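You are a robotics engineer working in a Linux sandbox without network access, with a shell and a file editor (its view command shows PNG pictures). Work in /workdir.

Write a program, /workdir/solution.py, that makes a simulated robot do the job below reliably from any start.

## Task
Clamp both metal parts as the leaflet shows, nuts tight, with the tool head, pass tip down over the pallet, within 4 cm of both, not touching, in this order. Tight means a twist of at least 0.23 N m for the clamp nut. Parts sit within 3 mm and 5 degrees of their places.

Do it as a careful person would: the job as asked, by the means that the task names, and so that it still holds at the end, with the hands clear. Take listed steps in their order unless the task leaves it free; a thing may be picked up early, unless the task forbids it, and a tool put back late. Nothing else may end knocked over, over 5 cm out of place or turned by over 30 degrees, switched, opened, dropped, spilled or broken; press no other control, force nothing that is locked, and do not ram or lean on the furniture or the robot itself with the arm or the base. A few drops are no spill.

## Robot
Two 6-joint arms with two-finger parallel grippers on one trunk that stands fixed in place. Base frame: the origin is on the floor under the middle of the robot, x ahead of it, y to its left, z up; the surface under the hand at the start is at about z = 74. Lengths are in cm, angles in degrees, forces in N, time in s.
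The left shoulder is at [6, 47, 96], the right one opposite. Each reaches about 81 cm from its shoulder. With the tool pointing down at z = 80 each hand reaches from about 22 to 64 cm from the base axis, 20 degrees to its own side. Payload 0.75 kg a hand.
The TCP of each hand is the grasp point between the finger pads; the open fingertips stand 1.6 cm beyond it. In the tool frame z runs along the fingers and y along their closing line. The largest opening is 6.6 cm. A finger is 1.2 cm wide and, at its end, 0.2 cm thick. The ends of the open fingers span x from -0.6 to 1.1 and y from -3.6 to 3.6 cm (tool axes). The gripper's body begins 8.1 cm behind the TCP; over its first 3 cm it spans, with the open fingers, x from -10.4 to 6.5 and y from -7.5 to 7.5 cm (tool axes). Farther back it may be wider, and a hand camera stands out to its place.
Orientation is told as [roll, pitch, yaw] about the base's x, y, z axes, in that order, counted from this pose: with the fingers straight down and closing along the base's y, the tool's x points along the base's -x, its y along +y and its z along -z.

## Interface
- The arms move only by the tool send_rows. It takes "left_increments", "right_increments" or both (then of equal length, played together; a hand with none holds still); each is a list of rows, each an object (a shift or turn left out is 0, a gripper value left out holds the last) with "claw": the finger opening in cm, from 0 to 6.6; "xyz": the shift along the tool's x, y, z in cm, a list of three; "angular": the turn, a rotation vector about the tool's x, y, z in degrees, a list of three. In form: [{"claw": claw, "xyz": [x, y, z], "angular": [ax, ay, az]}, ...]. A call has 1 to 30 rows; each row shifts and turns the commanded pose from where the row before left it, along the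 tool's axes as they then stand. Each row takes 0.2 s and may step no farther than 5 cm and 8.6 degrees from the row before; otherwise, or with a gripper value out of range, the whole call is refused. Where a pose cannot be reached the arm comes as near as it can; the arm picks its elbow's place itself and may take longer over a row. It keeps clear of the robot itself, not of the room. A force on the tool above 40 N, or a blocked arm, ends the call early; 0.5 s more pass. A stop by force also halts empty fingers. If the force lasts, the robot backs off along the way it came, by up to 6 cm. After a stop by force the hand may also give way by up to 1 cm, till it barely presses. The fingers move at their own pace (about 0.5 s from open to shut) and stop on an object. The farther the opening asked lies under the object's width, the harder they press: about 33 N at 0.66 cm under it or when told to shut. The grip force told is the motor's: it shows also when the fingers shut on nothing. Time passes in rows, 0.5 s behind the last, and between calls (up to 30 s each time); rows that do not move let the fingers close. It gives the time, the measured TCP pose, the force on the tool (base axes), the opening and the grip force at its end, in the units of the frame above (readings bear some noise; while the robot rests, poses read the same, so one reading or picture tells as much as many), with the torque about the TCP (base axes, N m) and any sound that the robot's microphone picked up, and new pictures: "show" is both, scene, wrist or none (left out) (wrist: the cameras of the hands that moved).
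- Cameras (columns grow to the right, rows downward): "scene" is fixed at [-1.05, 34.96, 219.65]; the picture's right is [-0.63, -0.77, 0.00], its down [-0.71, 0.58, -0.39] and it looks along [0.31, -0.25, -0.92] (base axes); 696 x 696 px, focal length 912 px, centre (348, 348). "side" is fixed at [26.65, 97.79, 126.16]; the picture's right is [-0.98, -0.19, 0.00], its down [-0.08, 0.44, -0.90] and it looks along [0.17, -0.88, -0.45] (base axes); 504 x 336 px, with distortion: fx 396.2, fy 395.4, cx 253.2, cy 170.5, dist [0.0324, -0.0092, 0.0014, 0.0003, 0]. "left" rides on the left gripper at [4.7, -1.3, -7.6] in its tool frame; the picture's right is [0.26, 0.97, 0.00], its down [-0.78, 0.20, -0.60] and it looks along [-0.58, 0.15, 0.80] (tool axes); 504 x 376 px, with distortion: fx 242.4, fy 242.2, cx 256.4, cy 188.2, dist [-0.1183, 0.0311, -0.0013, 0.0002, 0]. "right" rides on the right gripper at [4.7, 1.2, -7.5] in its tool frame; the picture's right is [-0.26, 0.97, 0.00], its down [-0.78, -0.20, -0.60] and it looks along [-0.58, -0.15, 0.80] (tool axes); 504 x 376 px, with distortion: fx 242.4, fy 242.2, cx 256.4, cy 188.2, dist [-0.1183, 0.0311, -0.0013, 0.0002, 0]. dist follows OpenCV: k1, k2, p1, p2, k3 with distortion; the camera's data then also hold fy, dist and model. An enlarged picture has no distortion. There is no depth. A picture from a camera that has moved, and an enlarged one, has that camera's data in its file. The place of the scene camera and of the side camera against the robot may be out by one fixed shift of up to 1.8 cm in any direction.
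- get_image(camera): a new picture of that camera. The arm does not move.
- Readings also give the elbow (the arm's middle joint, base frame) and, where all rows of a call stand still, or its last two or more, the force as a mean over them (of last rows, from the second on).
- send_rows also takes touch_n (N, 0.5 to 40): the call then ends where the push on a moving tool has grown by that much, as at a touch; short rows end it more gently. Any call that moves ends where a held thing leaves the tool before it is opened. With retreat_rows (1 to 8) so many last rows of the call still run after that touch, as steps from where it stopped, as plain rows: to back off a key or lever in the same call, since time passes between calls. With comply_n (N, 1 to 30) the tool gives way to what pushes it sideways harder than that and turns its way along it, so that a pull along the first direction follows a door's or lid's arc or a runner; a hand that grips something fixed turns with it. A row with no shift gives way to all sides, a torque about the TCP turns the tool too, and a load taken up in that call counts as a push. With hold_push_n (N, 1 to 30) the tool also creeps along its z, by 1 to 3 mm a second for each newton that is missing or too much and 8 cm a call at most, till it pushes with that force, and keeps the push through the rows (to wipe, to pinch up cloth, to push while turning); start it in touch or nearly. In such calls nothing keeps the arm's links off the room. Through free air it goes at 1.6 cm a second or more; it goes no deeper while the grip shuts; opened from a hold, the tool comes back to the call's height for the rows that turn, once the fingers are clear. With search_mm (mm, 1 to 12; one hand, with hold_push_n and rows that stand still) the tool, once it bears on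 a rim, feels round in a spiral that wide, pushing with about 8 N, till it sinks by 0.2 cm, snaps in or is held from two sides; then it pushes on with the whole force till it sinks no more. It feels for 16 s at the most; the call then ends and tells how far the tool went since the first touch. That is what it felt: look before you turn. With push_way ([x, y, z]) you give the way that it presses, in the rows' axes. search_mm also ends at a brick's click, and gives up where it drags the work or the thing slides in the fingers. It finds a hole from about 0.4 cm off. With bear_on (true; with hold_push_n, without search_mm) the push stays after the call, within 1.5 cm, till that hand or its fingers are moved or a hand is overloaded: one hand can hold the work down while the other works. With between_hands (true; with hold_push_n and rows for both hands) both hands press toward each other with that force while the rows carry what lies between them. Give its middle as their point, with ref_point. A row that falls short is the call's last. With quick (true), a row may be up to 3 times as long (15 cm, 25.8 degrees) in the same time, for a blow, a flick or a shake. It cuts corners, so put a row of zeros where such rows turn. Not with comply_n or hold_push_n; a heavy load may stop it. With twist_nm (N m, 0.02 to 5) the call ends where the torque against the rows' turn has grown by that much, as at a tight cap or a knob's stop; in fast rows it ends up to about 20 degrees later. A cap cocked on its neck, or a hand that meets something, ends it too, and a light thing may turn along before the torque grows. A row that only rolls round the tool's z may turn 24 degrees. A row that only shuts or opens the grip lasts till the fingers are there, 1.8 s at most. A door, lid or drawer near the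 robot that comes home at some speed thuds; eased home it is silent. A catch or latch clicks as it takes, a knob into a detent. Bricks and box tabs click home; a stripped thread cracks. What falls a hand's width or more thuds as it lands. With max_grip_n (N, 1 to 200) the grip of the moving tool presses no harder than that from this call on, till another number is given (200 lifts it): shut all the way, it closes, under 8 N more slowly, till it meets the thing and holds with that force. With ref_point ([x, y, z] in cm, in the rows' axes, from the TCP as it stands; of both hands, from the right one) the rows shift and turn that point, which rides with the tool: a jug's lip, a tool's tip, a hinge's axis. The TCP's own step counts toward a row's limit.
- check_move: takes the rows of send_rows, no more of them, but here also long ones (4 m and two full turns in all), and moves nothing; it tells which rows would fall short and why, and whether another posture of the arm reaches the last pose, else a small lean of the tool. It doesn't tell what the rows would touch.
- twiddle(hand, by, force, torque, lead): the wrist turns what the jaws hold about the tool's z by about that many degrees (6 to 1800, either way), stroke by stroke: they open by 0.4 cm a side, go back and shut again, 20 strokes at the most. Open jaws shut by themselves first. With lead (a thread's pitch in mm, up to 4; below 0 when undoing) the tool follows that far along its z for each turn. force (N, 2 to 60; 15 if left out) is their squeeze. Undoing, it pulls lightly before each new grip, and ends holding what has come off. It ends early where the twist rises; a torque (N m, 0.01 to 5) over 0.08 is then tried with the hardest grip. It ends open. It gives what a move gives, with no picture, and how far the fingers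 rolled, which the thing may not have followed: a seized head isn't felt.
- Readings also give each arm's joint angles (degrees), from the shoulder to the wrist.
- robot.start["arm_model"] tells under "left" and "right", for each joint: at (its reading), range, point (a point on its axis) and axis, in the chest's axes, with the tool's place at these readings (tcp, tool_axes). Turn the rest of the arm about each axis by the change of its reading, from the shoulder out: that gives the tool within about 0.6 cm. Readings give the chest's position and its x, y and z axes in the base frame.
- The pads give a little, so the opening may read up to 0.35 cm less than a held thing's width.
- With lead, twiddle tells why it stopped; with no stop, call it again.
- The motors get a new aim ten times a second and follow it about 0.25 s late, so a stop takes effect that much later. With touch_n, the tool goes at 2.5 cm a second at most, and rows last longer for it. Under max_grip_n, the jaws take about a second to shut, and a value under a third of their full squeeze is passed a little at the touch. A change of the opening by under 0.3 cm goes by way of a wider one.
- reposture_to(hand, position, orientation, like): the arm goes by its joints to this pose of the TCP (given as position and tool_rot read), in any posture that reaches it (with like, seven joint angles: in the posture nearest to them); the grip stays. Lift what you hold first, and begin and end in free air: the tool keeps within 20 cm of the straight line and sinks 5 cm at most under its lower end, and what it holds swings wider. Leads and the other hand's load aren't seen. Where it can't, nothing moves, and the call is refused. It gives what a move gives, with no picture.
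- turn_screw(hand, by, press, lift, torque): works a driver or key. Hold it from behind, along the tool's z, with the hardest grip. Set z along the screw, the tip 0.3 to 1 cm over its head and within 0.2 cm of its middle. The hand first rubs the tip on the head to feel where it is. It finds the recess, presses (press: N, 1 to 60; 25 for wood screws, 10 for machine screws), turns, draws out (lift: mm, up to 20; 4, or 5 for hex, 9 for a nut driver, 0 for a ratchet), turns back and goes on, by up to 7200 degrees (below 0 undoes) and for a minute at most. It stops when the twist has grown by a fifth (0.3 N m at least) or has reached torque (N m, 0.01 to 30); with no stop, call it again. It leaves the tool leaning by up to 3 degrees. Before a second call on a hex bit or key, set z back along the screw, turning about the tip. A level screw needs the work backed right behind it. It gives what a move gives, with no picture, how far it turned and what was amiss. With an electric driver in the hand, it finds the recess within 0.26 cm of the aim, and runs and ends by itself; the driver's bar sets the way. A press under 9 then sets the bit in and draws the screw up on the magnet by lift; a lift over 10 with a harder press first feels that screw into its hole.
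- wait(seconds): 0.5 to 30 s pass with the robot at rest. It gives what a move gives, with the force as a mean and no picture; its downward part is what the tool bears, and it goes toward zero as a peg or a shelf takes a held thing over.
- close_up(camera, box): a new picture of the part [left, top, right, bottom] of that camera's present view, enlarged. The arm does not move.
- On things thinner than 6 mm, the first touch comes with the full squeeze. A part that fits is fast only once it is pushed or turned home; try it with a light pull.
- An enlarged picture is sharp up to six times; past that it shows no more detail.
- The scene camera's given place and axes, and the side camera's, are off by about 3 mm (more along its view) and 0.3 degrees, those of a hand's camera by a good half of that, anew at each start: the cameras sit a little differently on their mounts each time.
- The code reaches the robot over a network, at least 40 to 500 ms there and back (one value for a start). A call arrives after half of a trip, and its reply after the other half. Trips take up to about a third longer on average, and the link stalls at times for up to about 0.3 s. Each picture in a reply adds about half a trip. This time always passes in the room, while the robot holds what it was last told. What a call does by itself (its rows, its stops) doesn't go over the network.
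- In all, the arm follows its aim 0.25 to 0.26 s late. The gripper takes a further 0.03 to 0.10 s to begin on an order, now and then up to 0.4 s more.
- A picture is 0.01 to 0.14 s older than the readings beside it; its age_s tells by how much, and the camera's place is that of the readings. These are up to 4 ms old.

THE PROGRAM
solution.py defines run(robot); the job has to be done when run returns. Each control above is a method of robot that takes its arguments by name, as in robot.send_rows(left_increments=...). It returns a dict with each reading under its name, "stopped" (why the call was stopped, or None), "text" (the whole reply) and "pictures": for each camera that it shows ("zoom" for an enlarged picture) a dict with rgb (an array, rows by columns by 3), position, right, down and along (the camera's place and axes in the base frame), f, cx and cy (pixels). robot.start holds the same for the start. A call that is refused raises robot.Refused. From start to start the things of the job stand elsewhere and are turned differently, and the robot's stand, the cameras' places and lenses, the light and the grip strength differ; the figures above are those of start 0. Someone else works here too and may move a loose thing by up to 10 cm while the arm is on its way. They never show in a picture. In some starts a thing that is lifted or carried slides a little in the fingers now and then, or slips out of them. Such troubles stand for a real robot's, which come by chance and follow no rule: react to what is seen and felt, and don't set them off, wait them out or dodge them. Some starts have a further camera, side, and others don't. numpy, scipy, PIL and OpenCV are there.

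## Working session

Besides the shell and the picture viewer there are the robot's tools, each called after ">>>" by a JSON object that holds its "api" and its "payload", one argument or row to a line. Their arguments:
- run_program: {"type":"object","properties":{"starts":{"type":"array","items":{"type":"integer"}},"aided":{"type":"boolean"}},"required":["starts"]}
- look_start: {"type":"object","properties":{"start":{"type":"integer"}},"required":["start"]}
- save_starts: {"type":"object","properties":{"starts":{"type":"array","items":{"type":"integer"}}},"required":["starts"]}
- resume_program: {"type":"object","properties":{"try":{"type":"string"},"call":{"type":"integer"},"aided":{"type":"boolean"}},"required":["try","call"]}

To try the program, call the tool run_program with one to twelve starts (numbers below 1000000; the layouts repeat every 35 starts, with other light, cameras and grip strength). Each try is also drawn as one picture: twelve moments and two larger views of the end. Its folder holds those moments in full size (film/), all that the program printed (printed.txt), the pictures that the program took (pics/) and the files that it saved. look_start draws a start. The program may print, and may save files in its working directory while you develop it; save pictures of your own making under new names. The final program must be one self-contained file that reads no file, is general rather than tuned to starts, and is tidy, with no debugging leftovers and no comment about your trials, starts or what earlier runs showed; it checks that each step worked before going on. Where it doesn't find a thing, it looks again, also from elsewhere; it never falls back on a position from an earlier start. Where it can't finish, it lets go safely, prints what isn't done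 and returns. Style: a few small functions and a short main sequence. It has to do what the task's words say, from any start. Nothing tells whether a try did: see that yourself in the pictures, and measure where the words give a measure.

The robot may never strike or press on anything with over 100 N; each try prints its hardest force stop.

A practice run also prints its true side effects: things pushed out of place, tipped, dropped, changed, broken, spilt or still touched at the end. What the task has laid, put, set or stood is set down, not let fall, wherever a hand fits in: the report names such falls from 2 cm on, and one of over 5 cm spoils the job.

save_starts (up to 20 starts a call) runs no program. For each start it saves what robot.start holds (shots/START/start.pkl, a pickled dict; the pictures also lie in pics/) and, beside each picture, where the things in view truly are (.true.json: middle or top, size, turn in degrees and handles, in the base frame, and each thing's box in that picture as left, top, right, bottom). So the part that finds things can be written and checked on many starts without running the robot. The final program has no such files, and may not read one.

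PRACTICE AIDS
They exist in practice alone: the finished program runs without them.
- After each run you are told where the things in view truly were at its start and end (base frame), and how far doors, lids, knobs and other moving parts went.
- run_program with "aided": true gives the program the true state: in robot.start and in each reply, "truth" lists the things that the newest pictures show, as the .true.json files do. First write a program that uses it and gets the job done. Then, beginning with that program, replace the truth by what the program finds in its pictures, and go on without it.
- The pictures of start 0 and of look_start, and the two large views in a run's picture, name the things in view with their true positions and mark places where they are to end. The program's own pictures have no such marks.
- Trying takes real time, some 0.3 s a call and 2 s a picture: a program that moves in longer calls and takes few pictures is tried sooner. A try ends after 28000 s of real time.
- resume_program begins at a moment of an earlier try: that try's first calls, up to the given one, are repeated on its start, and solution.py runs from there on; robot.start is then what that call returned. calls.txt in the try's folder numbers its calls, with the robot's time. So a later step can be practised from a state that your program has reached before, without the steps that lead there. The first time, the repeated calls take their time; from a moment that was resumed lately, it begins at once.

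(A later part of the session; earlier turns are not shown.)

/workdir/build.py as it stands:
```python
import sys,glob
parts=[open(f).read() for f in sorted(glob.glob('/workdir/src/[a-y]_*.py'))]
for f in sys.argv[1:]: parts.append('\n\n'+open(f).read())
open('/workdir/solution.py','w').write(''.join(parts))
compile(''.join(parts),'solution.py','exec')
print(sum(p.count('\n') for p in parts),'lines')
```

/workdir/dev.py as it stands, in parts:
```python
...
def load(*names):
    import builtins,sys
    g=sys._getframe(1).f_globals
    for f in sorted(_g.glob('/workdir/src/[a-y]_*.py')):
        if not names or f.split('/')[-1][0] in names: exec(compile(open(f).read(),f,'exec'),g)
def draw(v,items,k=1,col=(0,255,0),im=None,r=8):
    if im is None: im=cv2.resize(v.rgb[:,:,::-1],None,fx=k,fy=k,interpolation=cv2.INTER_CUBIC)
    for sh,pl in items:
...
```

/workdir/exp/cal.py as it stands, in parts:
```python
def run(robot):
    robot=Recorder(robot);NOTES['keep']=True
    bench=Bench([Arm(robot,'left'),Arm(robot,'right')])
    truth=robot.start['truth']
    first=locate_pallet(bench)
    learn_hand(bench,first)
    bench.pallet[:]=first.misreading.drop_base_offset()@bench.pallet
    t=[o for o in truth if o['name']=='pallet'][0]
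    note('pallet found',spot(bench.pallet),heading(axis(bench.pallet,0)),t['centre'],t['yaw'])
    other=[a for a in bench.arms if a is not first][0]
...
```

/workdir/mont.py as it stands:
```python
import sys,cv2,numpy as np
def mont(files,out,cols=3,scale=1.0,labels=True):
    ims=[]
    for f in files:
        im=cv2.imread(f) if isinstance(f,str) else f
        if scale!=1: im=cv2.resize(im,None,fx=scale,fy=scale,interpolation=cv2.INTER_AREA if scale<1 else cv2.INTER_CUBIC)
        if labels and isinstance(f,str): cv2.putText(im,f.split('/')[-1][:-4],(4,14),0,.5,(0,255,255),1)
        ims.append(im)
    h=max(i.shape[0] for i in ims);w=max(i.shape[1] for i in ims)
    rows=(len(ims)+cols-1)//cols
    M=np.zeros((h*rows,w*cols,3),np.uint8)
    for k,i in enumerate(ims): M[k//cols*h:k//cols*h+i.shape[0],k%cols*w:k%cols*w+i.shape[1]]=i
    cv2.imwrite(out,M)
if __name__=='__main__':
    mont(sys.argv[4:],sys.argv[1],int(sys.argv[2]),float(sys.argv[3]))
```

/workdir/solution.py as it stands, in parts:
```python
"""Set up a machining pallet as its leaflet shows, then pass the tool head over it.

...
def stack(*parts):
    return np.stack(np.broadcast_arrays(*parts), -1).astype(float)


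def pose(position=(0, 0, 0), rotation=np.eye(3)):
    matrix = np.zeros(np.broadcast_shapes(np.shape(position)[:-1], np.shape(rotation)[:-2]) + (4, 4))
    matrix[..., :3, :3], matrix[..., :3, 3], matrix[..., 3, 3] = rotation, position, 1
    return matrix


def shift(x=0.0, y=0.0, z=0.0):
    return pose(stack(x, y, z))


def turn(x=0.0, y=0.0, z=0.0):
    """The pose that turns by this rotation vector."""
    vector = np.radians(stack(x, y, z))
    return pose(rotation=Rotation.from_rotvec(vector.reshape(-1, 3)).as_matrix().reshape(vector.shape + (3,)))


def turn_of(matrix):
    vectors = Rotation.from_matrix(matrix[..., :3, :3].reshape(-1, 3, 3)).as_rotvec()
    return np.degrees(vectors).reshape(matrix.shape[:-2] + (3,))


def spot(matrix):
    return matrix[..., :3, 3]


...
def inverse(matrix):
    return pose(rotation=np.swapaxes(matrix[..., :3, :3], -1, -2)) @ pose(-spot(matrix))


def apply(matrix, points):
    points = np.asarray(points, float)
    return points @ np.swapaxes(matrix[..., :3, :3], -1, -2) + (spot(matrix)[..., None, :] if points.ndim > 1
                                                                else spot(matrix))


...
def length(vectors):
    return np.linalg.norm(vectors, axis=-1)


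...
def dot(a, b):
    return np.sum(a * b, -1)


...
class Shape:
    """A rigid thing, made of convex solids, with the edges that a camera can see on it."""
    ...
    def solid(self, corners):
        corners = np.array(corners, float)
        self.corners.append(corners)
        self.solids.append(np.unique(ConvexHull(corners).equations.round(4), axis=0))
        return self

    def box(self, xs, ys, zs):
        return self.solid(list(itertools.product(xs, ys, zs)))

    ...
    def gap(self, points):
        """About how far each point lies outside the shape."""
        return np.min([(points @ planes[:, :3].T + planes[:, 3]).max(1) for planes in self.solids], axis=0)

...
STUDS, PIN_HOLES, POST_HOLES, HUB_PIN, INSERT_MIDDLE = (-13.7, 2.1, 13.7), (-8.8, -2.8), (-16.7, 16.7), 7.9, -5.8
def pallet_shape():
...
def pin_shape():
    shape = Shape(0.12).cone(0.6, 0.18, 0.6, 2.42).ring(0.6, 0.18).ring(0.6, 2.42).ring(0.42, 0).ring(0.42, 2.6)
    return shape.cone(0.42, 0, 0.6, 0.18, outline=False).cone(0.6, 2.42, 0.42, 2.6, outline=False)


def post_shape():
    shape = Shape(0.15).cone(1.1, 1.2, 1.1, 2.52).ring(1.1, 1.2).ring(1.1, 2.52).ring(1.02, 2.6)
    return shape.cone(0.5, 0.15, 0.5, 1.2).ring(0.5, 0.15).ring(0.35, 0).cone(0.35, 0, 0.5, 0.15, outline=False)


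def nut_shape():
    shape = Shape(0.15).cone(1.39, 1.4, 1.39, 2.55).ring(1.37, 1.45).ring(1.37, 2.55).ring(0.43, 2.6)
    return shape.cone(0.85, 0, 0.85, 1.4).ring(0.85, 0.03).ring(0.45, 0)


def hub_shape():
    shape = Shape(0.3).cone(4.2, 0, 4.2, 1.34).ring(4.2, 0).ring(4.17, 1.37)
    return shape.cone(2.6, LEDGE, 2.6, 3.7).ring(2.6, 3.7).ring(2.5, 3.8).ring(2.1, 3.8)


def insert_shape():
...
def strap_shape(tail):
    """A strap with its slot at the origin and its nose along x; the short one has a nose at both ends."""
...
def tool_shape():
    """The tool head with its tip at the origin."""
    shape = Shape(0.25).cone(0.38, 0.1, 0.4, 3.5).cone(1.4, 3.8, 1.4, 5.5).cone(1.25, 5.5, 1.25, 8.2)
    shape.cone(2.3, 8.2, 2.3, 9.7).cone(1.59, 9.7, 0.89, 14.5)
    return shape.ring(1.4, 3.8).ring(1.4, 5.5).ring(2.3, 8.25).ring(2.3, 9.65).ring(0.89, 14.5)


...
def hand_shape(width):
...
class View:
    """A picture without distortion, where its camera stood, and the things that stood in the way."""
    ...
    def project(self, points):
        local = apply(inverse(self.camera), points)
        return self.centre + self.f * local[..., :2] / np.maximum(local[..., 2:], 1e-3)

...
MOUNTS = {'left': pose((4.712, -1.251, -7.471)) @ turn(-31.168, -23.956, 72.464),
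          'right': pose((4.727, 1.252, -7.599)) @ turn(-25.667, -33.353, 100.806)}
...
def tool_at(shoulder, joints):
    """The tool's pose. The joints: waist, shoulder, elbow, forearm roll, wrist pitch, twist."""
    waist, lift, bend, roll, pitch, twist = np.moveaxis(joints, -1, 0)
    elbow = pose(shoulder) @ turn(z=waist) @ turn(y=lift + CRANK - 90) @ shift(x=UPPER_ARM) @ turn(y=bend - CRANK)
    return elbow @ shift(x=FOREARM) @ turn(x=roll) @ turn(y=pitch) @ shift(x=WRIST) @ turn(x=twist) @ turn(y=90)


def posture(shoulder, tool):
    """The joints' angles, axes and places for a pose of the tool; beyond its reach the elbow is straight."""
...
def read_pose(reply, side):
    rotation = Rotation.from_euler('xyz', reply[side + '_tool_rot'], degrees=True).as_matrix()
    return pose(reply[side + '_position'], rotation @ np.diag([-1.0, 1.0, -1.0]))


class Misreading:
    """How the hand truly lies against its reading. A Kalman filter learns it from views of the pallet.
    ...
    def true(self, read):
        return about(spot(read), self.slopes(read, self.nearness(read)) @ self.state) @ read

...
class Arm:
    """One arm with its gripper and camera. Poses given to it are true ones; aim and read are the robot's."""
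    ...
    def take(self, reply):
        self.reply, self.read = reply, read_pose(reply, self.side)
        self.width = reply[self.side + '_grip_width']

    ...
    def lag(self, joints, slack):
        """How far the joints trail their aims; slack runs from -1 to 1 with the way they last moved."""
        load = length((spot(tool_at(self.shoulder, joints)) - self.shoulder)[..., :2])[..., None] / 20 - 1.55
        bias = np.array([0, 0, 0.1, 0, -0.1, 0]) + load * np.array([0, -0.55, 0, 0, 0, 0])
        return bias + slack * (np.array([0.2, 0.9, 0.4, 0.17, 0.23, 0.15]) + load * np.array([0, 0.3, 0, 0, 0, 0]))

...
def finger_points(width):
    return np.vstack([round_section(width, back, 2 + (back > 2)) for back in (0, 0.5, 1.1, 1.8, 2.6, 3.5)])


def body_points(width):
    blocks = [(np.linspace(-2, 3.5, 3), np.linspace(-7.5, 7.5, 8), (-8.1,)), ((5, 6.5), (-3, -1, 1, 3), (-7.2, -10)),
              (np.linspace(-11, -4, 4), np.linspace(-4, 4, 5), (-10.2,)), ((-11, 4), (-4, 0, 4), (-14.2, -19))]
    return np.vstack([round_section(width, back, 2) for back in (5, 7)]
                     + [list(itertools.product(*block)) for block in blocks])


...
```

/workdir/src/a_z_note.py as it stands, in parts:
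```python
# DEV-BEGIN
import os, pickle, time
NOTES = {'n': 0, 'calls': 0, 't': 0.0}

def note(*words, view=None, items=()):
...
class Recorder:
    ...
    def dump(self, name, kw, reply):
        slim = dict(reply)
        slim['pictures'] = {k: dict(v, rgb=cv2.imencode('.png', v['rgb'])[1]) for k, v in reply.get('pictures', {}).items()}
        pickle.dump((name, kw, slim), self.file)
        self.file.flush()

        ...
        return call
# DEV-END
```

```bash
cd /workdir; python3 - <<'E'
f='/workdir/src/a_z_note.py';s=open(f).read()
s=s.replace("import os, pickle, time\n","import os, pickle, time, sys, types, traceback\n__name__ = 'sol'\n")
s=s.replace("# DEV-END",'''

def publish():
    module = types.ModuleType('sol')
    module.__dict__.update(globals())
    sys.modules['sol'] = module


def guarded(function):
    def run(robot):
        publish()
        open('log.txt', 'w').close()
        start = time.process_time()
        try:
            function(Recorder(robot))
        except Exception as error:
            note(traceback.format_exc())
            print('ERR', repr(error)[:100])
        note('cpu', time.process_time() - start)
    return run
# DEV-END''')
open(f,'w').write(s)
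f='/workdir/exp/cal.py';s=open(f).read()
s=s.replace("def run(robot):\n    robot=Recorder(robot);","@guarded\ndef run(robot):\n    ")
open(f,'w').write(s)
f='/workdir/dev.py';s=open(f).read()
s=s.replace("exec(compile(open(f).read(),f,'exec'),g)\n","exec(compile(open(f).read(),f,'exec'),g)\n    if 'publish' in g: g['publish']()\n")
s+='''
def loadview(path):
    import sys
    d=pickle.load(open(path,'rb'));V=sys.modules['sol'].View
    v=V(dict(rgb=cv2.imdecode(d['png'],1),f=d['f'],cx=d['centre'][0]+.5,cy=d['centre'][1]+.5),d['camera'],d['blockers'])
    v.items=d['items'];v.words=d['words'];return v
def calls(run):
    out=[];f=open(run+'/calls.pkl','rb')
    while 1:
        try: out.append(pickle.load(f))
        except EOFError: return out
def truth_of(s):
    import json
    th={}
    for cam in ('scene','side','left','right'):
        try: t=json.load(open(f'/workdir/shots/{s%35}/pics/000_{cam}.true.json'))['things']
        except Exception as e: continue
        for o in t: th[(o['name'],tuple(o['centre']))]=o
    return list(th.values())
'''
open(f,'w').write(s)
E
cat > mock.py <<'E'
"""Offline stand-in for the robot: python3 mock.py START  (runs solution.py in /tmp/mockSTART)"""
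import sys,os,runpy,pickle,cv2,numpy as np
sys.path.insert(0,'/workdir')
from dev import truth_of
G=runpy.run_path('/workdir/solution.py');G=G['pose'].__globals__
globals().update({k:v for k,v in G.items() if not k.startswith('__')})
SH={'pallet':(pallet_shape(),(225,215,220),3.8),'dowel pin':(pin_shape(),(200,195,190),1.3),'heel post':(post_shape(),(120,110,105),1.3),'clamp nut':(nut_shape(),(30,28,28),1.3),'hub blank':(hub_shape(),(210,210,215),1.9),'tread insert':(insert_shape(),(205,195,200),1.9),'long strap':(strap_shape(4.1),(75,70,100),.6),'short strap':(strap_shape(2.9),(80,60,55),.6),'tool head':(tool_shape(),(130,125,125),7.25)}
def faces(sh):
    if not hasattr(sh,'faces'):
        sh.faces=[]
        for c,pl in zip(sh.corners,sh.solids):
            sh.faces.append([(p,c[abs(c@p[:3]+p[3])<3e-3]) for p in pl])
    return sh.faces
class Robot:
    class Refused(Exception): pass
    def __init__(s,n):
        rng=np.random.default_rng(n);s.rng=rng
        st=pickle.load(open(f'/workdir/shots/{n%35}/start.pkl','rb'));s.t=0;s.things=[];s.truth=truth_of(n)
        for o in s.truth:
            if o['name'] in SH:
                sh,col,h=SH[o['name']];tilt=o['tilt'] if o['tilt']>45 else 0
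                P=pose(o['centre'])@turn(z=o['yaw'])@turn(y=tilt)@shift(x=.6*(o['name']=='long strap'),z=-h)
                s.things.append([o['name'],sh,P,col])
            elif 'board' in o['name']:
                sh=board_shape(o['name'][0]=='c') if 'board_shape' in G else Shape().box((-10,10),(-15,15),(0,.8))
                s.things.append([o['name'],sh,pose((*o['centre'][:2],74))@turn(z=o['yaw']),(55,85,125)])
        y=s.things[0][2][1,3]
        s.things.append(['leaflet',Shape().solid([(a,b,c) for a,c in((0,0),(14.8,26.5),(19.3,0)) for b in(-21,21)]),pose((max(64,s.things[0][2][0,3]+20),y,74)),(235,230,215)])
        s.h={}
        for side,sg in(('left',1),('right',-1)):
            m=Misreading(np.array([6,47*sg,96.]));m.state[:12]=rng.normal(size=12)*m.SPREAD[:12]*.8
            s.h[side]=dict(read=read_pose(st,side),aim=read_pose(st,side),w=6.6,m=m,mount=pose(rng.normal(size=3)*.1)@MOUNTS[side],held=None,S=m.shoulder)
        s.start=s.reply();s.start['pictures']={k:dict(st['pictures'][k],**s.cam(k)) for k in s.h}
        if os.environ.get('AIDED'): s.start['truth']=s.truth
    def cam(s,k):
        c=s.h[k]['read']@MOUNTS[k];return dict(position=spot(c),right=c[:3,0],down=c[:3,1],along=c[:3,2])
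    def tool(s,k): return s.h[k]['m'].true(s.h[k]['read'])
    def reply(s,stopped=None):
        o=dict(stopped=stopped,text='',time_s=s.t,pictures={})
        for k,h in s.h.items():
            o[k+'_position']=spot(h['read']).round(2);o[k+'_tool_rot']=Rotation.from_matrix(h['read'][:3,:3]@np.diag([-1.,1,-1])).as_euler('xyz',degrees=True).round(1)
            o[k+'_grip_width']=h['w'];o[k+'_finger_force']=33.*(h['held'] is not None);o[k+'_wrist_force']=np.zeros(3);o[k+'_wrist_torque']=np.zeros(3)
        return o
    def wait(s,seconds): s.t+=seconds;return s.reply()
    def grip(s,k,w):
        h=s.h[k];T=s.tool(k)
        if h['held'] is not None:
            if w>h['w']+.2: h['held']=None;h['w']=w
            return
        if w<h['w']:
            ys=np.arange(-h['w']/2,h['w']/2,.02)
            for t in s.things[1:]:
                ins=np.any([t[1].gap(apply(inverse(t[2])@T,stack(.3,ys,z)))<0 for z in(1.5,1.2,.9)],0)
                if ins.any() and np.ptp(ys[ins])>w:
                    t[2]=T@shift(y=-ys[ins].mean())@inverse(T)@t[2];h['held']=(t,inverse(T)@t[2]);h['w']=np.ptp(ys[ins])-.2;return
        h['w']=w
    def send_rows(s,left_increments=None,right_increments=None,**kw):
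        for k,rows in(('left',left_increments),('right',right_increments)):
            if not rows: continue
            h=s.h[k]
            if len(rows)>30: raise s.Refused('rows')
            for r in rows:
                d=pose(r.get('xyz',(0,0,0)))@turn(*r.get('angular',(0,0,0)))
                if length(spot(d))>5 or length(turn_of(d))>(24 if abs(np.array(r.get('angular',(0,0,0)))[:2]).max()<1e-9 else 8.6): raise s.Refused('step')
                h['aim']=h['aim']@d
                qa,q=posture(h['S'],h['aim'])[0],posture(h['S'],h['read'])[0]
                a=Arm.lag(type('A',(),dict(shoulder=h['S'])),qa,np.array([[1],[-1]]))
                h['read']=tool_at(h['S'],np.clip(q,qa-a[0],qa-a[1]))
                if h['held'] is not None: h['held'][0][2]=s.tool(k)@h['held'][1]
                if 'claw' in r: s.grip(k,r['claw'])
                s.t+=.2
                pts=apply(s.tool(k),np.vstack([finger_points(h['w']),body_points(h['w'])]))
                for t in s.things:
                    if (h['held'] is None or t is not h['held'][0]) and length(pts-spot(t[2])).min()<32 and t[1].gap(apply(inverse(t[2]),pts)).min()<-.25: print('HIT',t[0],round(s.t,1))
                if pts[:,2].min()<73.9: print('HIT table',round(s.t,1))
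        s.t+=.6;return s.reply()
    def close_up(s,camera,box):
        h=s.h[camera];lens=s.start['pictures'][camera];b=np.array(box,float)
        c=(b.reshape(2,2)-(lens['cx'],lens['cy']))/lens['f'];c*=1-lens['dist'][0]*np.minimum(dot(c,c),1)[:,None]
        f=504/(c[1,0]-c[0,0]);cx,cy=-c[0]*f
        pic=dict(rgb=np.zeros((376,504,3),np.uint8),f=f,cx=cx,cy=cy,**s.cam(camera));v=View(pic,s.tool(camera)@h['mount'])
        im=np.empty((376,504,3),np.uint8);im[:]=(160,115,70)
        def poly(p,col):
            if ((p-v.eye)@v.camera[:3,2]).min()>.3: cv2.fillConvexPoly(im,cv2.convexHull(np.clip(v.project(p)*16,-3e5,3e5).round().astype(np.int32)),[int(x) for x in col],cv2.LINE_8,4)
        items=[]
        for n,sh,P,col in s.things+[['hand',hand_shape(h['w']),s.tool(camera),(20,20,20)]]:
            for c,fs in zip(sh.corners,faces(sh)):
                w=apply(P,c);flat=np.ptp(c,axis=0).max()>12.9
                items.append(((not flat,w[:,2].min().round(1)-.01*length(w.mean(0)-v.eye) if n!='hand' else 999),n,P,fs,col))
        a=np.linspace(0,6.283,20)
        for _,n,P,fs,col in sorted(items,key=lambda i:i[0]):
            e=apply(inverse(P),v.eye)
            for p,c in fs:
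                if p[:3]@e+p[3]>0 and len(c)>2: poly(apply(P,c),np.array(col)*(.45+.55*max(0,(P[:3,:3]@p[:3])[2])))
            if n=='pallet':
                for x in PIN_HOLES+POST_HOLES: r=.65 if x in PIN_HOLES else .55;poly(apply(P,stack(x+r*np.cos(a),r*np.sin(a),3)),(70,65,65))
        pic['rgb']=np.clip(cv2.GaussianBlur(im,(0,0),.7)+s.rng.normal(size=im.shape)*2,0,255).astype(np.uint8);s.t+=.3
        return dict(pictures=dict(zoom=pic),stopped=None,text='')
    def twiddle(s,hand,by,**k):
        h=s.h[hand];s.t+=20
        if h['held'] is not None:
            t=h['held'][0];P=s.things[0][2];x=apply(inverse(P),spot(t[2]))[0];d=shift(z=74+3+2.6-t[2][2,3]);t[2]=d@t[2];h['aim']=d@h['aim'];h['read']=d@h['read']
        h['held']=None;h['w']=3.6;o=s.reply();o['text']='the twist rose';return o
if __name__=='__main__':
    n=int(sys.argv[1]);os.makedirs(f'/tmp/mock{n}',exist_ok=True);os.chdir(f'/tmp/mock{n}');os.system('rm -rf dbg')
    r=Robot(n);G['run'](r);P=r.things[0][2]
    print('time',round(r.t),[(t[0][:7],*spot(inverse(P)@t[2]).round(1).tolist()) for t in r.things[1:] if 'board' not in t[0] and t[0]!='leaflet'])
E
python3 build.py exp/cal.py; time AIDED=1 python3 mock.py 0; cut -c1-200 /tmp/mock0/log.txt | head -50
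```

```text
1029 lines
time 158 [('dowel p', -27.4, -1.5, 0.8), ('dowel p', 0.7, -14.8, 0.0), ('tread i', -40.6, -0.5, 0.8), ('hub bla', -30.2, 8.0, 0.8), ('heel po', -16.9, 12.0, 0.0), ('heel po', -27.7, 22.6, 0.0), ('long st', -0.6, -9.8, 0.0), ('long st', 48.7, 3.7, 0.0), ('short s', 51.0, -12.1, 0.0), ('clamp n', 28.1, -13.2, 0.8), ('clamp n', 26.4, 7.1, 0.8), ('clamp n', 22.9, -8.3, 0.8), ('tool he', 35.6, 31.4, 0.7)]
[6 8s] pallet left 0.72 645 [ 0.31 -0.03  0.31] [ 0.41 -0.83  0.10] #1
[8 12s] pallet left 0.71 680 [ 0.14 -0.01  0.18] [-0.07  0.95 -0.08] #2
[10 18s] pallet left 0.84 284 [0.03 0.08 0.02] [-0.36 -0.08  0.10] #3
[12 22s] pallet left 0.78 556 [ 0.02 -0.02 -0.17] [-0.19 -0.30  0.15] #4
[14 24s] pallet left 0.79 304 [0.04 0.02 0.05] [-0.04 -0.23  0.00] #5
[14 24s] pallet found [43.13  4.83 74.00] -90.56 [43.5, 5.0, 77.8] -90.00
[18 34s] pallet right 0.75 607 [ 1.28 -0.39  0.16] [-0.87 -2.06  0.22] #6
[20 38s] pallet right 0.78 681 [ 0.18 -0.06  0.07] [-0.02  0.46 -0.25] #7
[22 43s] pallet right 0.73 322 [ 0.08 -0.07 -0.05] [ 0.22 -0.39 -0.11] #8
[24 48s] pallet right 0.75 527 [ 0.03  0.05 -0.10] [ 0.26  0.11 -0.13] #9
[26 50s] pallet right 0.77 342 [ 0.07 -0.06 -0.08] [-0.56 -0.24 -0.10] #10
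[26 50s] right [-0.04  0.18  0.18  1.93  0.10 -0.62 -0.00  0.05 -0.03 -0.01 -0.07 -0.02
 -0.47 -0.09 -0.05  0.13  0.18 -1.09 -0.04  0.03  0.02  0.05  0.04 -0.02
 -0.00 -0.04  0.03  0.24  0.10  0.11] [-0.09 -0.05  0.01]
[27 52s] arrive [-0.01  0.01 -0.01 -0.02 -0.01  0.04  0.10 -0.05 -0.09]
[28 53s] wait 1 [-0.01  0.01 -0.01 -0.02 -0.01  0.04  0.10 -0.05 -0.09]
[29 56s] wait 3 [-0.01  0.01 -0.01 -0.02 -0.01  0.04  0.10 -0.05 -0.09]
[30 58s] settle [ 0.01 -0.02 -0.01 -0.01  0.04 -0.07 -0.04  0.11  0.07]
[31 59s] settle [ 0.02 -0.01 -0.02 -0.02  0.00  0.03 -0.02 -0.06 -0.04]
[32 60s] settle [ 0.01 -0.03 -0.03 -0.03  0.03 -0.02 -0.01  0.06 -0.05]
[33 62s] move (0, 0, -0.6) [ 0.03  0.01  0.06 -0.01 -0.07  0.03 -0.04 -0.08  0.02]
[34 64s] move (0, 0, -1.5) [-0.03  0.01  0.00  0.02 -0.03  0.05  0.02 -0.04  0.08]
[35 65s] move (0.3, 0, 0) [-0.03  0.04 -0.01  0.08  0.06 -0.11 -0.08  0.12  0.06]
[36 66s] move (0, 0.15, 0) [ 0.02 -0.01  0.00 -0.04 -0.01  0.02  0.04 -0.03 -0.01]
[37 69s] move (0, 0, 3) [-0.03  0.02 -0.02  0.03 -0.03  0.09  0.01 -0.09 -0.05]
[38 70s] norelax [ 0.00  0.00  0.02 -0.02  0.04 -0.14  0.08  0.17 -0.06]
[39 71s] wait 1 [ 0.00  0.00  0.02 -0.02  0.04 -0.14  0.08  0.17 -0.06]
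[40 74s] wait 3 [ 0.00  0.00  0.02 -0.02  0.04 -0.14  0.08  0.17 -0.06]
[42 77s] survey right 31 4 [32.02 -2.21 97.67] [ 60.14  45.65  35.24  -2.26 108.77 -15.16] [ 0.01  0.00  0.03 -0.02  0.11 -0.25  0.04  0.17 -0.01] #11
[44 79s] survey right 43 4 [41.63 -5.57 97.67] [ 49.74  44.09  37.59  -2.26  97.91 -14.99] [ 0.00 -0.01  0.01  0.01 -0.03  0.04 -0.04 -0.03  0.01] #12
[46 81s] survey right 55 4 [48.88 -9.35 96.32] [ 41.70  35.51  56.93  -1.99  72.11 -14.99] [-0.00  0.00 -0.00 -0.02 -0.01  0.02  0.05 -0.02 -0.00] #13
[48 83s] survey right 67 8 [ 58.53 -13.40  95.53] [ 33.17  47.69  37.33  -1.99  74.51 -14.96] [ 0.01 -0.00 -0.01  0.00  0.09 -0.15 -0.03  0.10 -0.05] #14
[50 86s] survey right 67 30 [ 59.16 -32.17  96.32] [ 16.37  31.94  62.92  -1.99  69.56 -14.64] [-0.01  0.01 -0.01  0.01 -0.02  0.04  0.01 -0.02  0.03] #15
[52 88s] survey right 55 28 [ 54.99 -27.99  97.76] [ 21.96  44.85  35.93  -2.15 103.61 -14.72] [-0.01  0.00 -0.01  0.00 -0.07  0.15  0.00 -0.11 -0.01] #16
[54 90s] survey right 43 28 [ 44.83 -27.04  97.67] [ 27.82  24.60  71.65  -2.26  93.18 -14.72] [-0.00 -0.00  0.00  0.02 -0.03  0.04 -0.04 -0.04  0.04] #17
[56 93s] survey right 31 28 [ 32.63 -26.74  97.67] [ 37.48   4.73 100.61  -2.26  84.16 -15.14] [-0.00 -0.01  0.00 -0.03 -0.02  0.02  0.03 -0.01 -0.09] #18
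[58 96s] survey right 31 52 [ 33.03 -52.39  97.67] [ -9.65  -4.85 112.01  -1.86  82.11 -13.78] [-0.00 -0.01  0.00 -0.02 -0.04  0.03  0.01 -0.06 -0.00] #19
[60 98s] survey right 43 52 [ 45.05 -52.26  97.67] [ -6.27  16.88  83.48  -1.94  89.02 -13.98] [-0.00 -0.00 -0.02  0.00  0.04 -0.01 -0.02  0.02  0.04] #20
[62 101s] survey right 55 52 [ 54.99 -51.98  97.76] [ -4.50  34.81  53.83  -1.94  95.68 -14.16] [-0.00  0.01  0.01  0.00 -0.04  0.05  0.02 -0.04 -0.03] #21
[64 103s] survey right 67 52 [ 58.90 -51.32  96.32] [ -3.44  27.62  70.05  -2.06  66.63 -14.21] [ 0.00 -0.00  0.01  0.01 -0.03  0.05 -0.04 -0.06  0.01] #22
[64 103s] left [-0.23  0.03  0.03 -0.30  0.05  0.40  0.01  0.11 -0.06 -0.02 -0.11  0.02
  0.00  0.00 -0.15 -0.15  0.19  0.00 -0.08 -0.04  0.06 -0.08  0.11  0.02
  0.02 -0.02  0.04  0.09  0.16 -0.05] [-0.23 -0.02 -0.13]
[65 107s] arrive [ 0.01  0.01 -0.03  0.01  0.05 -0.02  0.02  0.02 -0.07]
[66 108s] wait 1 [ 0.01  0.01 -0.03  0.01  0.05 -0.02  0.02  0.02 -0.07]
[67 111s] wait 3 [ 0.01  0.01 -0.03  0.01  0.05 -0.02  0.02  0.02 -0.07]
[68 113s] settle [ 0.01  0.01 -0.03  0.02  0.05 -0.02 -0.00  0.02  0.05]
[69 114s] settle [ 0.01  0.01 -0.03  0.02  0.05 -0.02 -0.00  0.02  0.05]
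[70 116s] settle [ 0.01  0.01 -0.03  0.01  0.05 -0.02  0.02  0.02 -0.07]
[71 117s] move (0, 0, -0.6) [ 0.01  0.01  0.09  0.01 -0.17  0.12  0.01 -0.11  0.03]
real	0m4.689s
user	0m4.676s
sys	0m0.152s
```

```bash
cd /workdir; rm -rf runs/006*
```

```text
(no output)
```

>>> {"api": "run_program", "payload": {
  "starts": [0,2,5,9,14,17],
  "aided": true
}}

```text
start 0: the program ran to its end; ended at 157 s after 102 calls; force stops 0; side effects: none; picture: runs/007_start0/film.png
truly, at the start (base frame, cm): pallet middle [43.5, 5.0, 77.8], turned -90.0 degrees; dowel pin middle [42.0, 32.4, 76.1], turned 99.0 degrees; dowel pin middle [28.7, 4.3, 75.3], turned 13.0 degrees; tread insert middle [43.0, 45.6, 76.7], turned -100.0 degrees; hub blank middle [51.5, 35.2, 76.7], turned -95.0 degrees; heel post middle [55.5, 21.9, 75.3], turned 8.0 degrees; heel post middle [66.1, 32.7, 75.3], turned 14.0 degrees; long strap middle [33.6, 6.2, 74.6], turned -80.0 degrees; long strap middle [47.1, -44.3, 74.6], turned 80.0 degrees; short strap middle [31.4, -46.0, 74.6], turned 124.0 degrees; clamp nut middle [30.3, -23.1, 76.1], turned -21.0 degrees; clamp nut middle [50.6, -21.4, 76.1], turned -64.0 degrees; clamp nut middle [35.2, -17.9, 76.1], turned -130.0 degrees; tool head middle [68.9, -34.4, 76.1], turned -148.0 degrees; clamp board middle [43.5, -27.5, 77.3], turned -90.0 degrees; workpiece board middle [43.4, 39.9, 75.0], turned -95.0 degrees
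truly, at the end (base frame, cm): pallet middle [43.5, 5.0, 77.8], turned -90.0 degrees; dowel pin middle [42.0, 32.4, 76.1], turned 99.0 degrees; dowel pin middle [28.7, 4.3, 75.3], turned 13.0 degrees; tread insert middle [43.0, 45.6, 76.7], turned -100.0 degrees; hub blank middle [51.5, 35.2, 76.7], turned -95.0 degrees; heel post middle [55.5, 21.9, 75.3], turned 8.0 degrees; heel post middle [66.1, 32.7, 75.3], turned 14.0 degrees; long strap middle [33.6, 6.2, 74.6], turned -80.0 degrees; long strap middle [47.1, -44.3, 74.6], turned 80.0 degrees; short strap middle [31.4, -46.0, 74.6], turned 124.0 degrees; clamp nut middle [30.3, -23.1, 76.1], turned -21.0 degrees; clamp nut middle [50.6, -21.4, 76.1], turned -64.0 degrees; clamp nut middle [35.2, -17.9, 76.1], turned -130.0 degrees; tool head middle [68.9, -34.4, 76.1], turned -148.0 degrees; workpiece board middle [43.4, 39.9, 75.0], turned -95.0 degrees; clamp board middle [43.5, -27.5, 77.3], turned -90.0 degrees

start 2: the program ran to its end; ended at 170 s after 102 calls; force stops 0; side effects: none; picture: runs/007_start2/film.png
truly, at the start (base frame, cm): pallet middle [34.0, 9.5, 77.8], turned 91.0 degrees; dowel pin middle [42.0, 41.3, 76.1], turned -121.0 degrees; dowel pin middle [54.8, 25.5, 75.3], turned -115.0 degrees; tread insert middle [56.5, 55.0, 76.3], turned 87.0 degrees; hub blank middle [40.9, 60.4, 75.9], turned 39.0 degrees; heel post middle [47.3, 44.1, 76.1], turned 159.0 degrees; heel post middle [31.0, 39.4, 76.1], turned -9.0 degrees; long strap middle [59.6, -19.8, 74.6], turned -20.0 degrees; long strap middle [28.7, -34.6, 75.1], turned 112.0 degrees; short strap middle [47.2, -4.0, 74.6], turned -34.0 degrees; clamp nut middle [38.8, -25.5, 76.1], turned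 12.0 degrees; clamp nut middle [43.3, -18.3, 76.1], turned -87.0 degrees; clamp nut middle [35.4, -36.2, 75.3], turned -68.0 degrees; tool head middle [36.6, -42.5, 76.1], turned 131.0 degrees; clamp board middle [38.5, -22.5, 77.3], turned -90.0 degrees; leaflet middle [68.0, 13.3, 87.3], turned -92.0 degrees
truly, at the end (base frame, cm): pallet middle [34.0, 9.5, 77.8], turned 91.0 degrees; dowel pin middle [42.0, 41.3, 76.1], turned -121.0 degrees; dowel pin middle [54.8, 25.5, 75.3], turned -115.0 degrees; tread insert middle [56.5, 55.0, 76.3], turned 87.0 degrees; hub blank middle [40.9, 60.4, 75.9], turned 39.0 degrees; heel post middle [47.3, 44.1, 76.1], turned 159.0 degrees; heel post middle [31.0, 39.4, 76.1], turned -9.0 degrees; long strap middle [59.6, -19.8, 74.6], turned -20.0 degrees; long strap middle [28.7, -34.6, 75.1], turned 112.0 degrees; short strap middle [47.2, -4.0, 74.6], turned -34.0 degrees; clamp nut middle [38.8, -25.5, 76.1], turned 12.0 degrees; clamp nut middle [43.3, -18.3, 76.1], turned -87.0 degrees; clamp nut middle [35.4, -36.2, 75.3], turned -68.0 degrees; tool head middle [36.6, -42.5, 76.1], turned 131.0 degrees; workpiece board middle [38.5, 42.5, 75.0], turned -90.0 degrees; grey t-shirt middle [86.4, 50.2, 79.4], its own corners (two of the hem, then the upper outer ends) [[83.5, 41.4, 74.2], [85.3, 46.2, 74.1], [92.6, 39.9, 75.6], [90.7, 42.9, 74.5]], the middle of its top edge [86.9, 53.1, 83.8], 10% lying open

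start 5: the program ran to its end; ended at 168 s after 102 calls; force stops 0; side effects: none; picture: runs/007_start5/film.png
truly, at the start (base frame, cm): pallet middle [43.5, 5.0, 77.8], turned -90.0 degrees; dowel pin middle [42.8, 48.4, 75.3], turned -80.0 degrees; dowel pin middle [54.3, 22.7, 75.3], turned -138.0 degrees; tread insert middle [41.6, 32.3, 76.7], turned 113.0 degrees; hub blank middle [59.8, 50.1, 76.4], turned -102.0 degrees; heel post middle [32.8, 41.3, 76.1], turned 90.0 degrees; heel post middle [49.7, 25.5, 75.1], turned -1.0 degrees; long strap middle [54.3, -11.9, 74.6], turned -99.0 degrees; long strap middle [47.7, -21.5, 75.8], turned 160.0 degrees; short strap middle [30.7, -22.4, 75.7], turned 148.0 degrees; clamp nut middle [35.1, -31.4, 76.1], turned 77.0 degrees; clamp nut middle [59.7, -17.9, 75.3], turned -158.0 degrees; clamp nut middle [34.3, -11.8, 75.3], turned 176.0 degrees; tool head middle [31.0, -31.0, 77.1], turned 11.0 degrees; clamp board middle [43.5, -27.5, 77.3], turned -90.0 degrees; workpiece board middle [43.5, 37.5, 75.0], turned -90.0 degrees
truly, at the end (base frame, cm): pallet middle [43.5, 5.0, 77.8], turned -90.0 degrees; dowel pin middle [42.8, 48.4, 75.3], turned -80.0 degrees; dowel pin middle [54.3, 22.7, 75.3], turned -138.0 degrees; tread insert middle [41.6, 32.3, 76.7], turned 113.0 degrees; hub blank middle [59.8, 50.1, 76.4], turned -102.0 degrees; heel post middle [32.8, 41.3, 76.1], turned 90.0 degrees; heel post middle [49.7, 25.5, 75.1], turned -1.0 degrees; long strap middle [54.3, -11.9, 74.6], turned -99.0 degrees; long strap middle [47.7, -21.5, 75.8], turned 160.0 degrees; short strap middle [30.7, -22.4, 75.7], turned 148.0 degrees; clamp nut middle [35.1, -31.4, 76.1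], turned 77.0 degrees; clamp nut middle [59.7, -17.9, 75.3], turned -158.0 degrees; clamp nut middle [34.3, -11.8, 75.3], turned 176.0 degrees; tool head middle [31.0, -31.0, 77.1], turned 11.0 degrees; workpiece board middle [43.5, 37.5, 75.0], turned -90.0 degrees; clamp board middle [43.5, -27.5, 77.3], turned -90.0 degrees

start 9: the program ran to its end; ended at 166 s after 102 calls; force stops 0; side effects: none; picture: runs/007_start9/film.png
truly, at the start (base frame, cm): pallet middle [42.1, -4.9, 77.8], turned -91.0 degrees; dowel pin middle [26.6, 25.6, 74.6], turned -90.0 degrees; dowel pin middle [30.0, 8.4, 75.3], turned -29.0 degrees; tread insert middle [59.1, 36.4, 76.6], turned 159.0 degrees; hub blank middle [44.9, 39.3, 76.5], turned -104.0 degrees; heel post middle [31.8, -0.6, 75.3], turned 154.0 degrees; heel post middle [72.6, 23.5, 75.3], turned -31.0 degrees; long strap middle [59.0, -34.2, 75.4], turned -50.0 degrees; long strap middle [46.3, -34.3, 75.9], turned 109.0 degrees; short strap middle [50.1, -51.1, 75.0], turned 83.0 degrees; clamp nut middle [55.3, -24.6, 75.3], turned -85.0 degrees; clamp nut middle [35.1, -32.7, 76.1], turned -46.0 degrees; clamp nut middle [34.4, -41.3, 76.1], turned -70.0 degrees; tool head middle [61.9, -10.0, 76.1], turned 7.0 degrees; clamp board middle [44.3, -38.7, 77.3], turned -86.0 degrees; workpiece board middle [43.5, 27.5, 75.0], turned -90.0 degrees
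truly, at the end (base frame, cm): pallet middle [42.1, -4.9, 77.8], turned -91.0 degrees; dowel pin middle [26.6, 25.6, 74.6], turned -90.0 degrees; dowel pin middle [30.0, 8.4, 75.3], turned -29.0 degrees; tread insert middle [59.1, 36.4, 76.6], turned 159.0 degrees; hub blank middle [44.9, 39.3, 76.5], turned -104.0 degrees; heel post middle [31.8, -0.6, 75.3], turned 154.0 degrees; heel post middle [72.6, 23.5, 75.3], turned -31.0 degrees; long strap middle [59.0, -34.2, 75.4], turned -50.0 degrees; long strap middle [46.3, -34.3, 75.9], turned 109.0 degrees; short strap middle [50.1, -51.1, 75.0], turned 83.0 degrees; clamp nut middle [55.3, -24.6, 75.3], turned -85.0 degrees; clamp nut middle [35.1, -32.7, 76.1], turned -46.0 degrees; clamp nut middle [34.4, -41.3, 76.1], turned -70.0 degrees; tool head middle [61.9, -10.0, 76.1], turned 7.0 degrees; clamp board middle [44.3, -38.7, 77.3], turned -86.0 degrees; workpiece board middle [43.5, 27.5, 75.0], turned -90.0 degrees

start 14: the program ran to its end; ended at 180 s after 101 calls; force stops 0; side effects: none; picture: runs/007_start14/film.png
truly, at the start (base frame, cm): pallet middle [45.2, 10.2, 77.8], turned -87.0 degrees; dowel pin middle [59.2, 33.1, 75.3], turned -147.0 degrees; dowel pin middle [56.1, 19.6, 75.3], turned -90.0 degrees; tread insert middle [58.4, 40.4, 76.7], turned -174.0 degrees; hub blank middle [65.6, 51.9, 75.9], turned 129.0 degrees; heel post middle [56.5, 25.6, 75.3], turned 178.0 degrees; heel post middle [29.2, 44.9, 76.1], turned 38.0 degrees; long strap middle [30.4, 15.2, 74.6], turned 146.0 degrees; long strap middle [38.5, -32.4, 75.3], turned 120.0 degrees; short strap middle [43.0, -14.9, 75.4], turned -114.0 degrees; clamp nut middle [68.2, -16.0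, 75.3], turned -123.0 degrees; clamp nut middle [59.7, -24.7, 75.3], turned -87.0 degrees; clamp nut middle [33.0, -4.1, 75.3], turned 56.0 degrees; tool head middle [50.8, -14.0, 76.8], turned 113.0 degrees; workpiece board middle [43.5, 42.5, 75.0], turned -90.0 degrees
truly, at the end (base frame, cm): pallet middle [45.2, 10.2, 77.8], turned -87.0 degrees; dowel pin middle [59.2, 33.1, 75.3], turned -147.0 degrees; dowel pin middle [56.1, 19.6, 75.3], turned -90.0 degrees; tread insert middle [58.4, 40.4, 76.7], turned -174.0 degrees; hub blank middle [65.6, 51.9, 75.9], turned 129.0 degrees; heel post middle [56.5, 25.6, 75.3], turned 178.0 degrees; heel post middle [29.2, 44.9, 76.1], turned 38.0 degrees; long strap middle [30.4, 15.2, 74.6], turned 146.0 degrees; long strap middle [38.5, -32.4, 75.3], turned 120.0 degrees; short strap middle [43.0, -14.9, 75.4], turned -114.0 degrees; clamp nut middle [68.2, -16.0, 75.3], turned -123.0 degrees; clamp nut middle [59.7, -24.7, 75.3], turned -87.0 degrees; clamp nut middle [33.0, -4.1, 75.3], turned 56.0 degrees; tool head middle [50.8, -14.0, 76.8], turned 113.0 degrees; workpiece board middle [43.5, 42.5, 75.0], turned -90.0 degrees; grey t-shirt middle [91.4, 50.2, 79.4], its own corners (two of the hem, then the upper outer ends) [[88.5, 41.4, 74.2], [90.3, 46.2, 74.1], [97.6, 39.9, 75.6], [95.7, 42.9, 74.5]], the middle of its top edge [91.9, 53.1, 83.8], 10% lying open

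start 17: the program ran to its end; ended at 166 s after 102 calls; force stops 0; side effects: none; picture: runs/007_start17/film.png
truly, at the start (base frame, cm): pallet middle [48.8, 1.1, 77.8], turned -85.0 degrees; dowel pin middle [62.2, 0.9, 75.3], turned -113.0 degrees; dowel pin middle [57.1, 45.6, 75.3], turned -113.0 degrees; tread insert middle [46.5, 31.0, 76.7], turned -90.0 degrees; hub blank middle [71.9, 30.6, 75.9], turned 156.0 degrees; heel post middle [38.9, 39.0, 76.1], turned 53.0 degrees; heel post middle [60.1, 32.8, 76.1], turned 119.0 degrees; long strap middle [46.0, -44.6, 75.1], turned -136.0 degrees; long strap middle [65.5, -32.0, 75.1], turned -65.0 degrees; short strap middle [37.0, -30.4, 75.8], turned -90.0 degrees; clamp nut middle [64.4, -18.2, 75.3], turned 11.0 degrees; clamp nut middle [33.5, -1.1, 75.3], turned 37.0 degrees; clamp nut middle [53.6, -36.8, 76.1], turned -5.0 degrees; tool head middle [54.6, -24.7, 77.1], turned 140.0 degrees; clamp board middle [48.5, -32.5, 77.3], turned -90.0 degrees; workpiece board middle [48.5, 32.5, 75.0], turned -90.0 degrees
truly, at the end (base frame, cm): pallet middle [48.8, 1.1, 77.8], turned -85.0 degrees; dowel pin middle [62.2, 0.9, 75.3], turned -113.0 degrees; dowel pin middle [57.1, 45.6, 75.3], turned -113.0 degrees; tread insert middle [46.5, 31.0, 76.7], turned -90.0 degrees; hub blank middle [71.9, 30.6, 75.9], turned 156.0 degrees; heel post middle [38.9, 39.0, 76.1], turned 53.0 degrees; heel post middle [60.1, 32.8, 76.1], turned 119.0 degrees; long strap middle [46.0, -44.6, 75.1], turned -136.0 degrees; long strap middle [65.5, -32.0, 75.1], turned -65.0 degrees; short strap middle [37.0, -30.4, 75.8], turned -90.0 degrees; clamp nut middle [64.4, -18.2,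 75.3], turned 11.0 degrees; clamp nut middle [33.5, -1.1, 75.3], turned 37.0 degrees; clamp nut middle [53.6, -36.8, 76.1], turned -5.0 degrees; tool head middle [54.6, -24.7, 77.1], turned 140.0 degrees; clamp board middle [48.5, -32.5, 77.3], turned -90.0 degrees; workpiece board middle [48.5, 32.5, 75.0], turned -90.0 degrees
```

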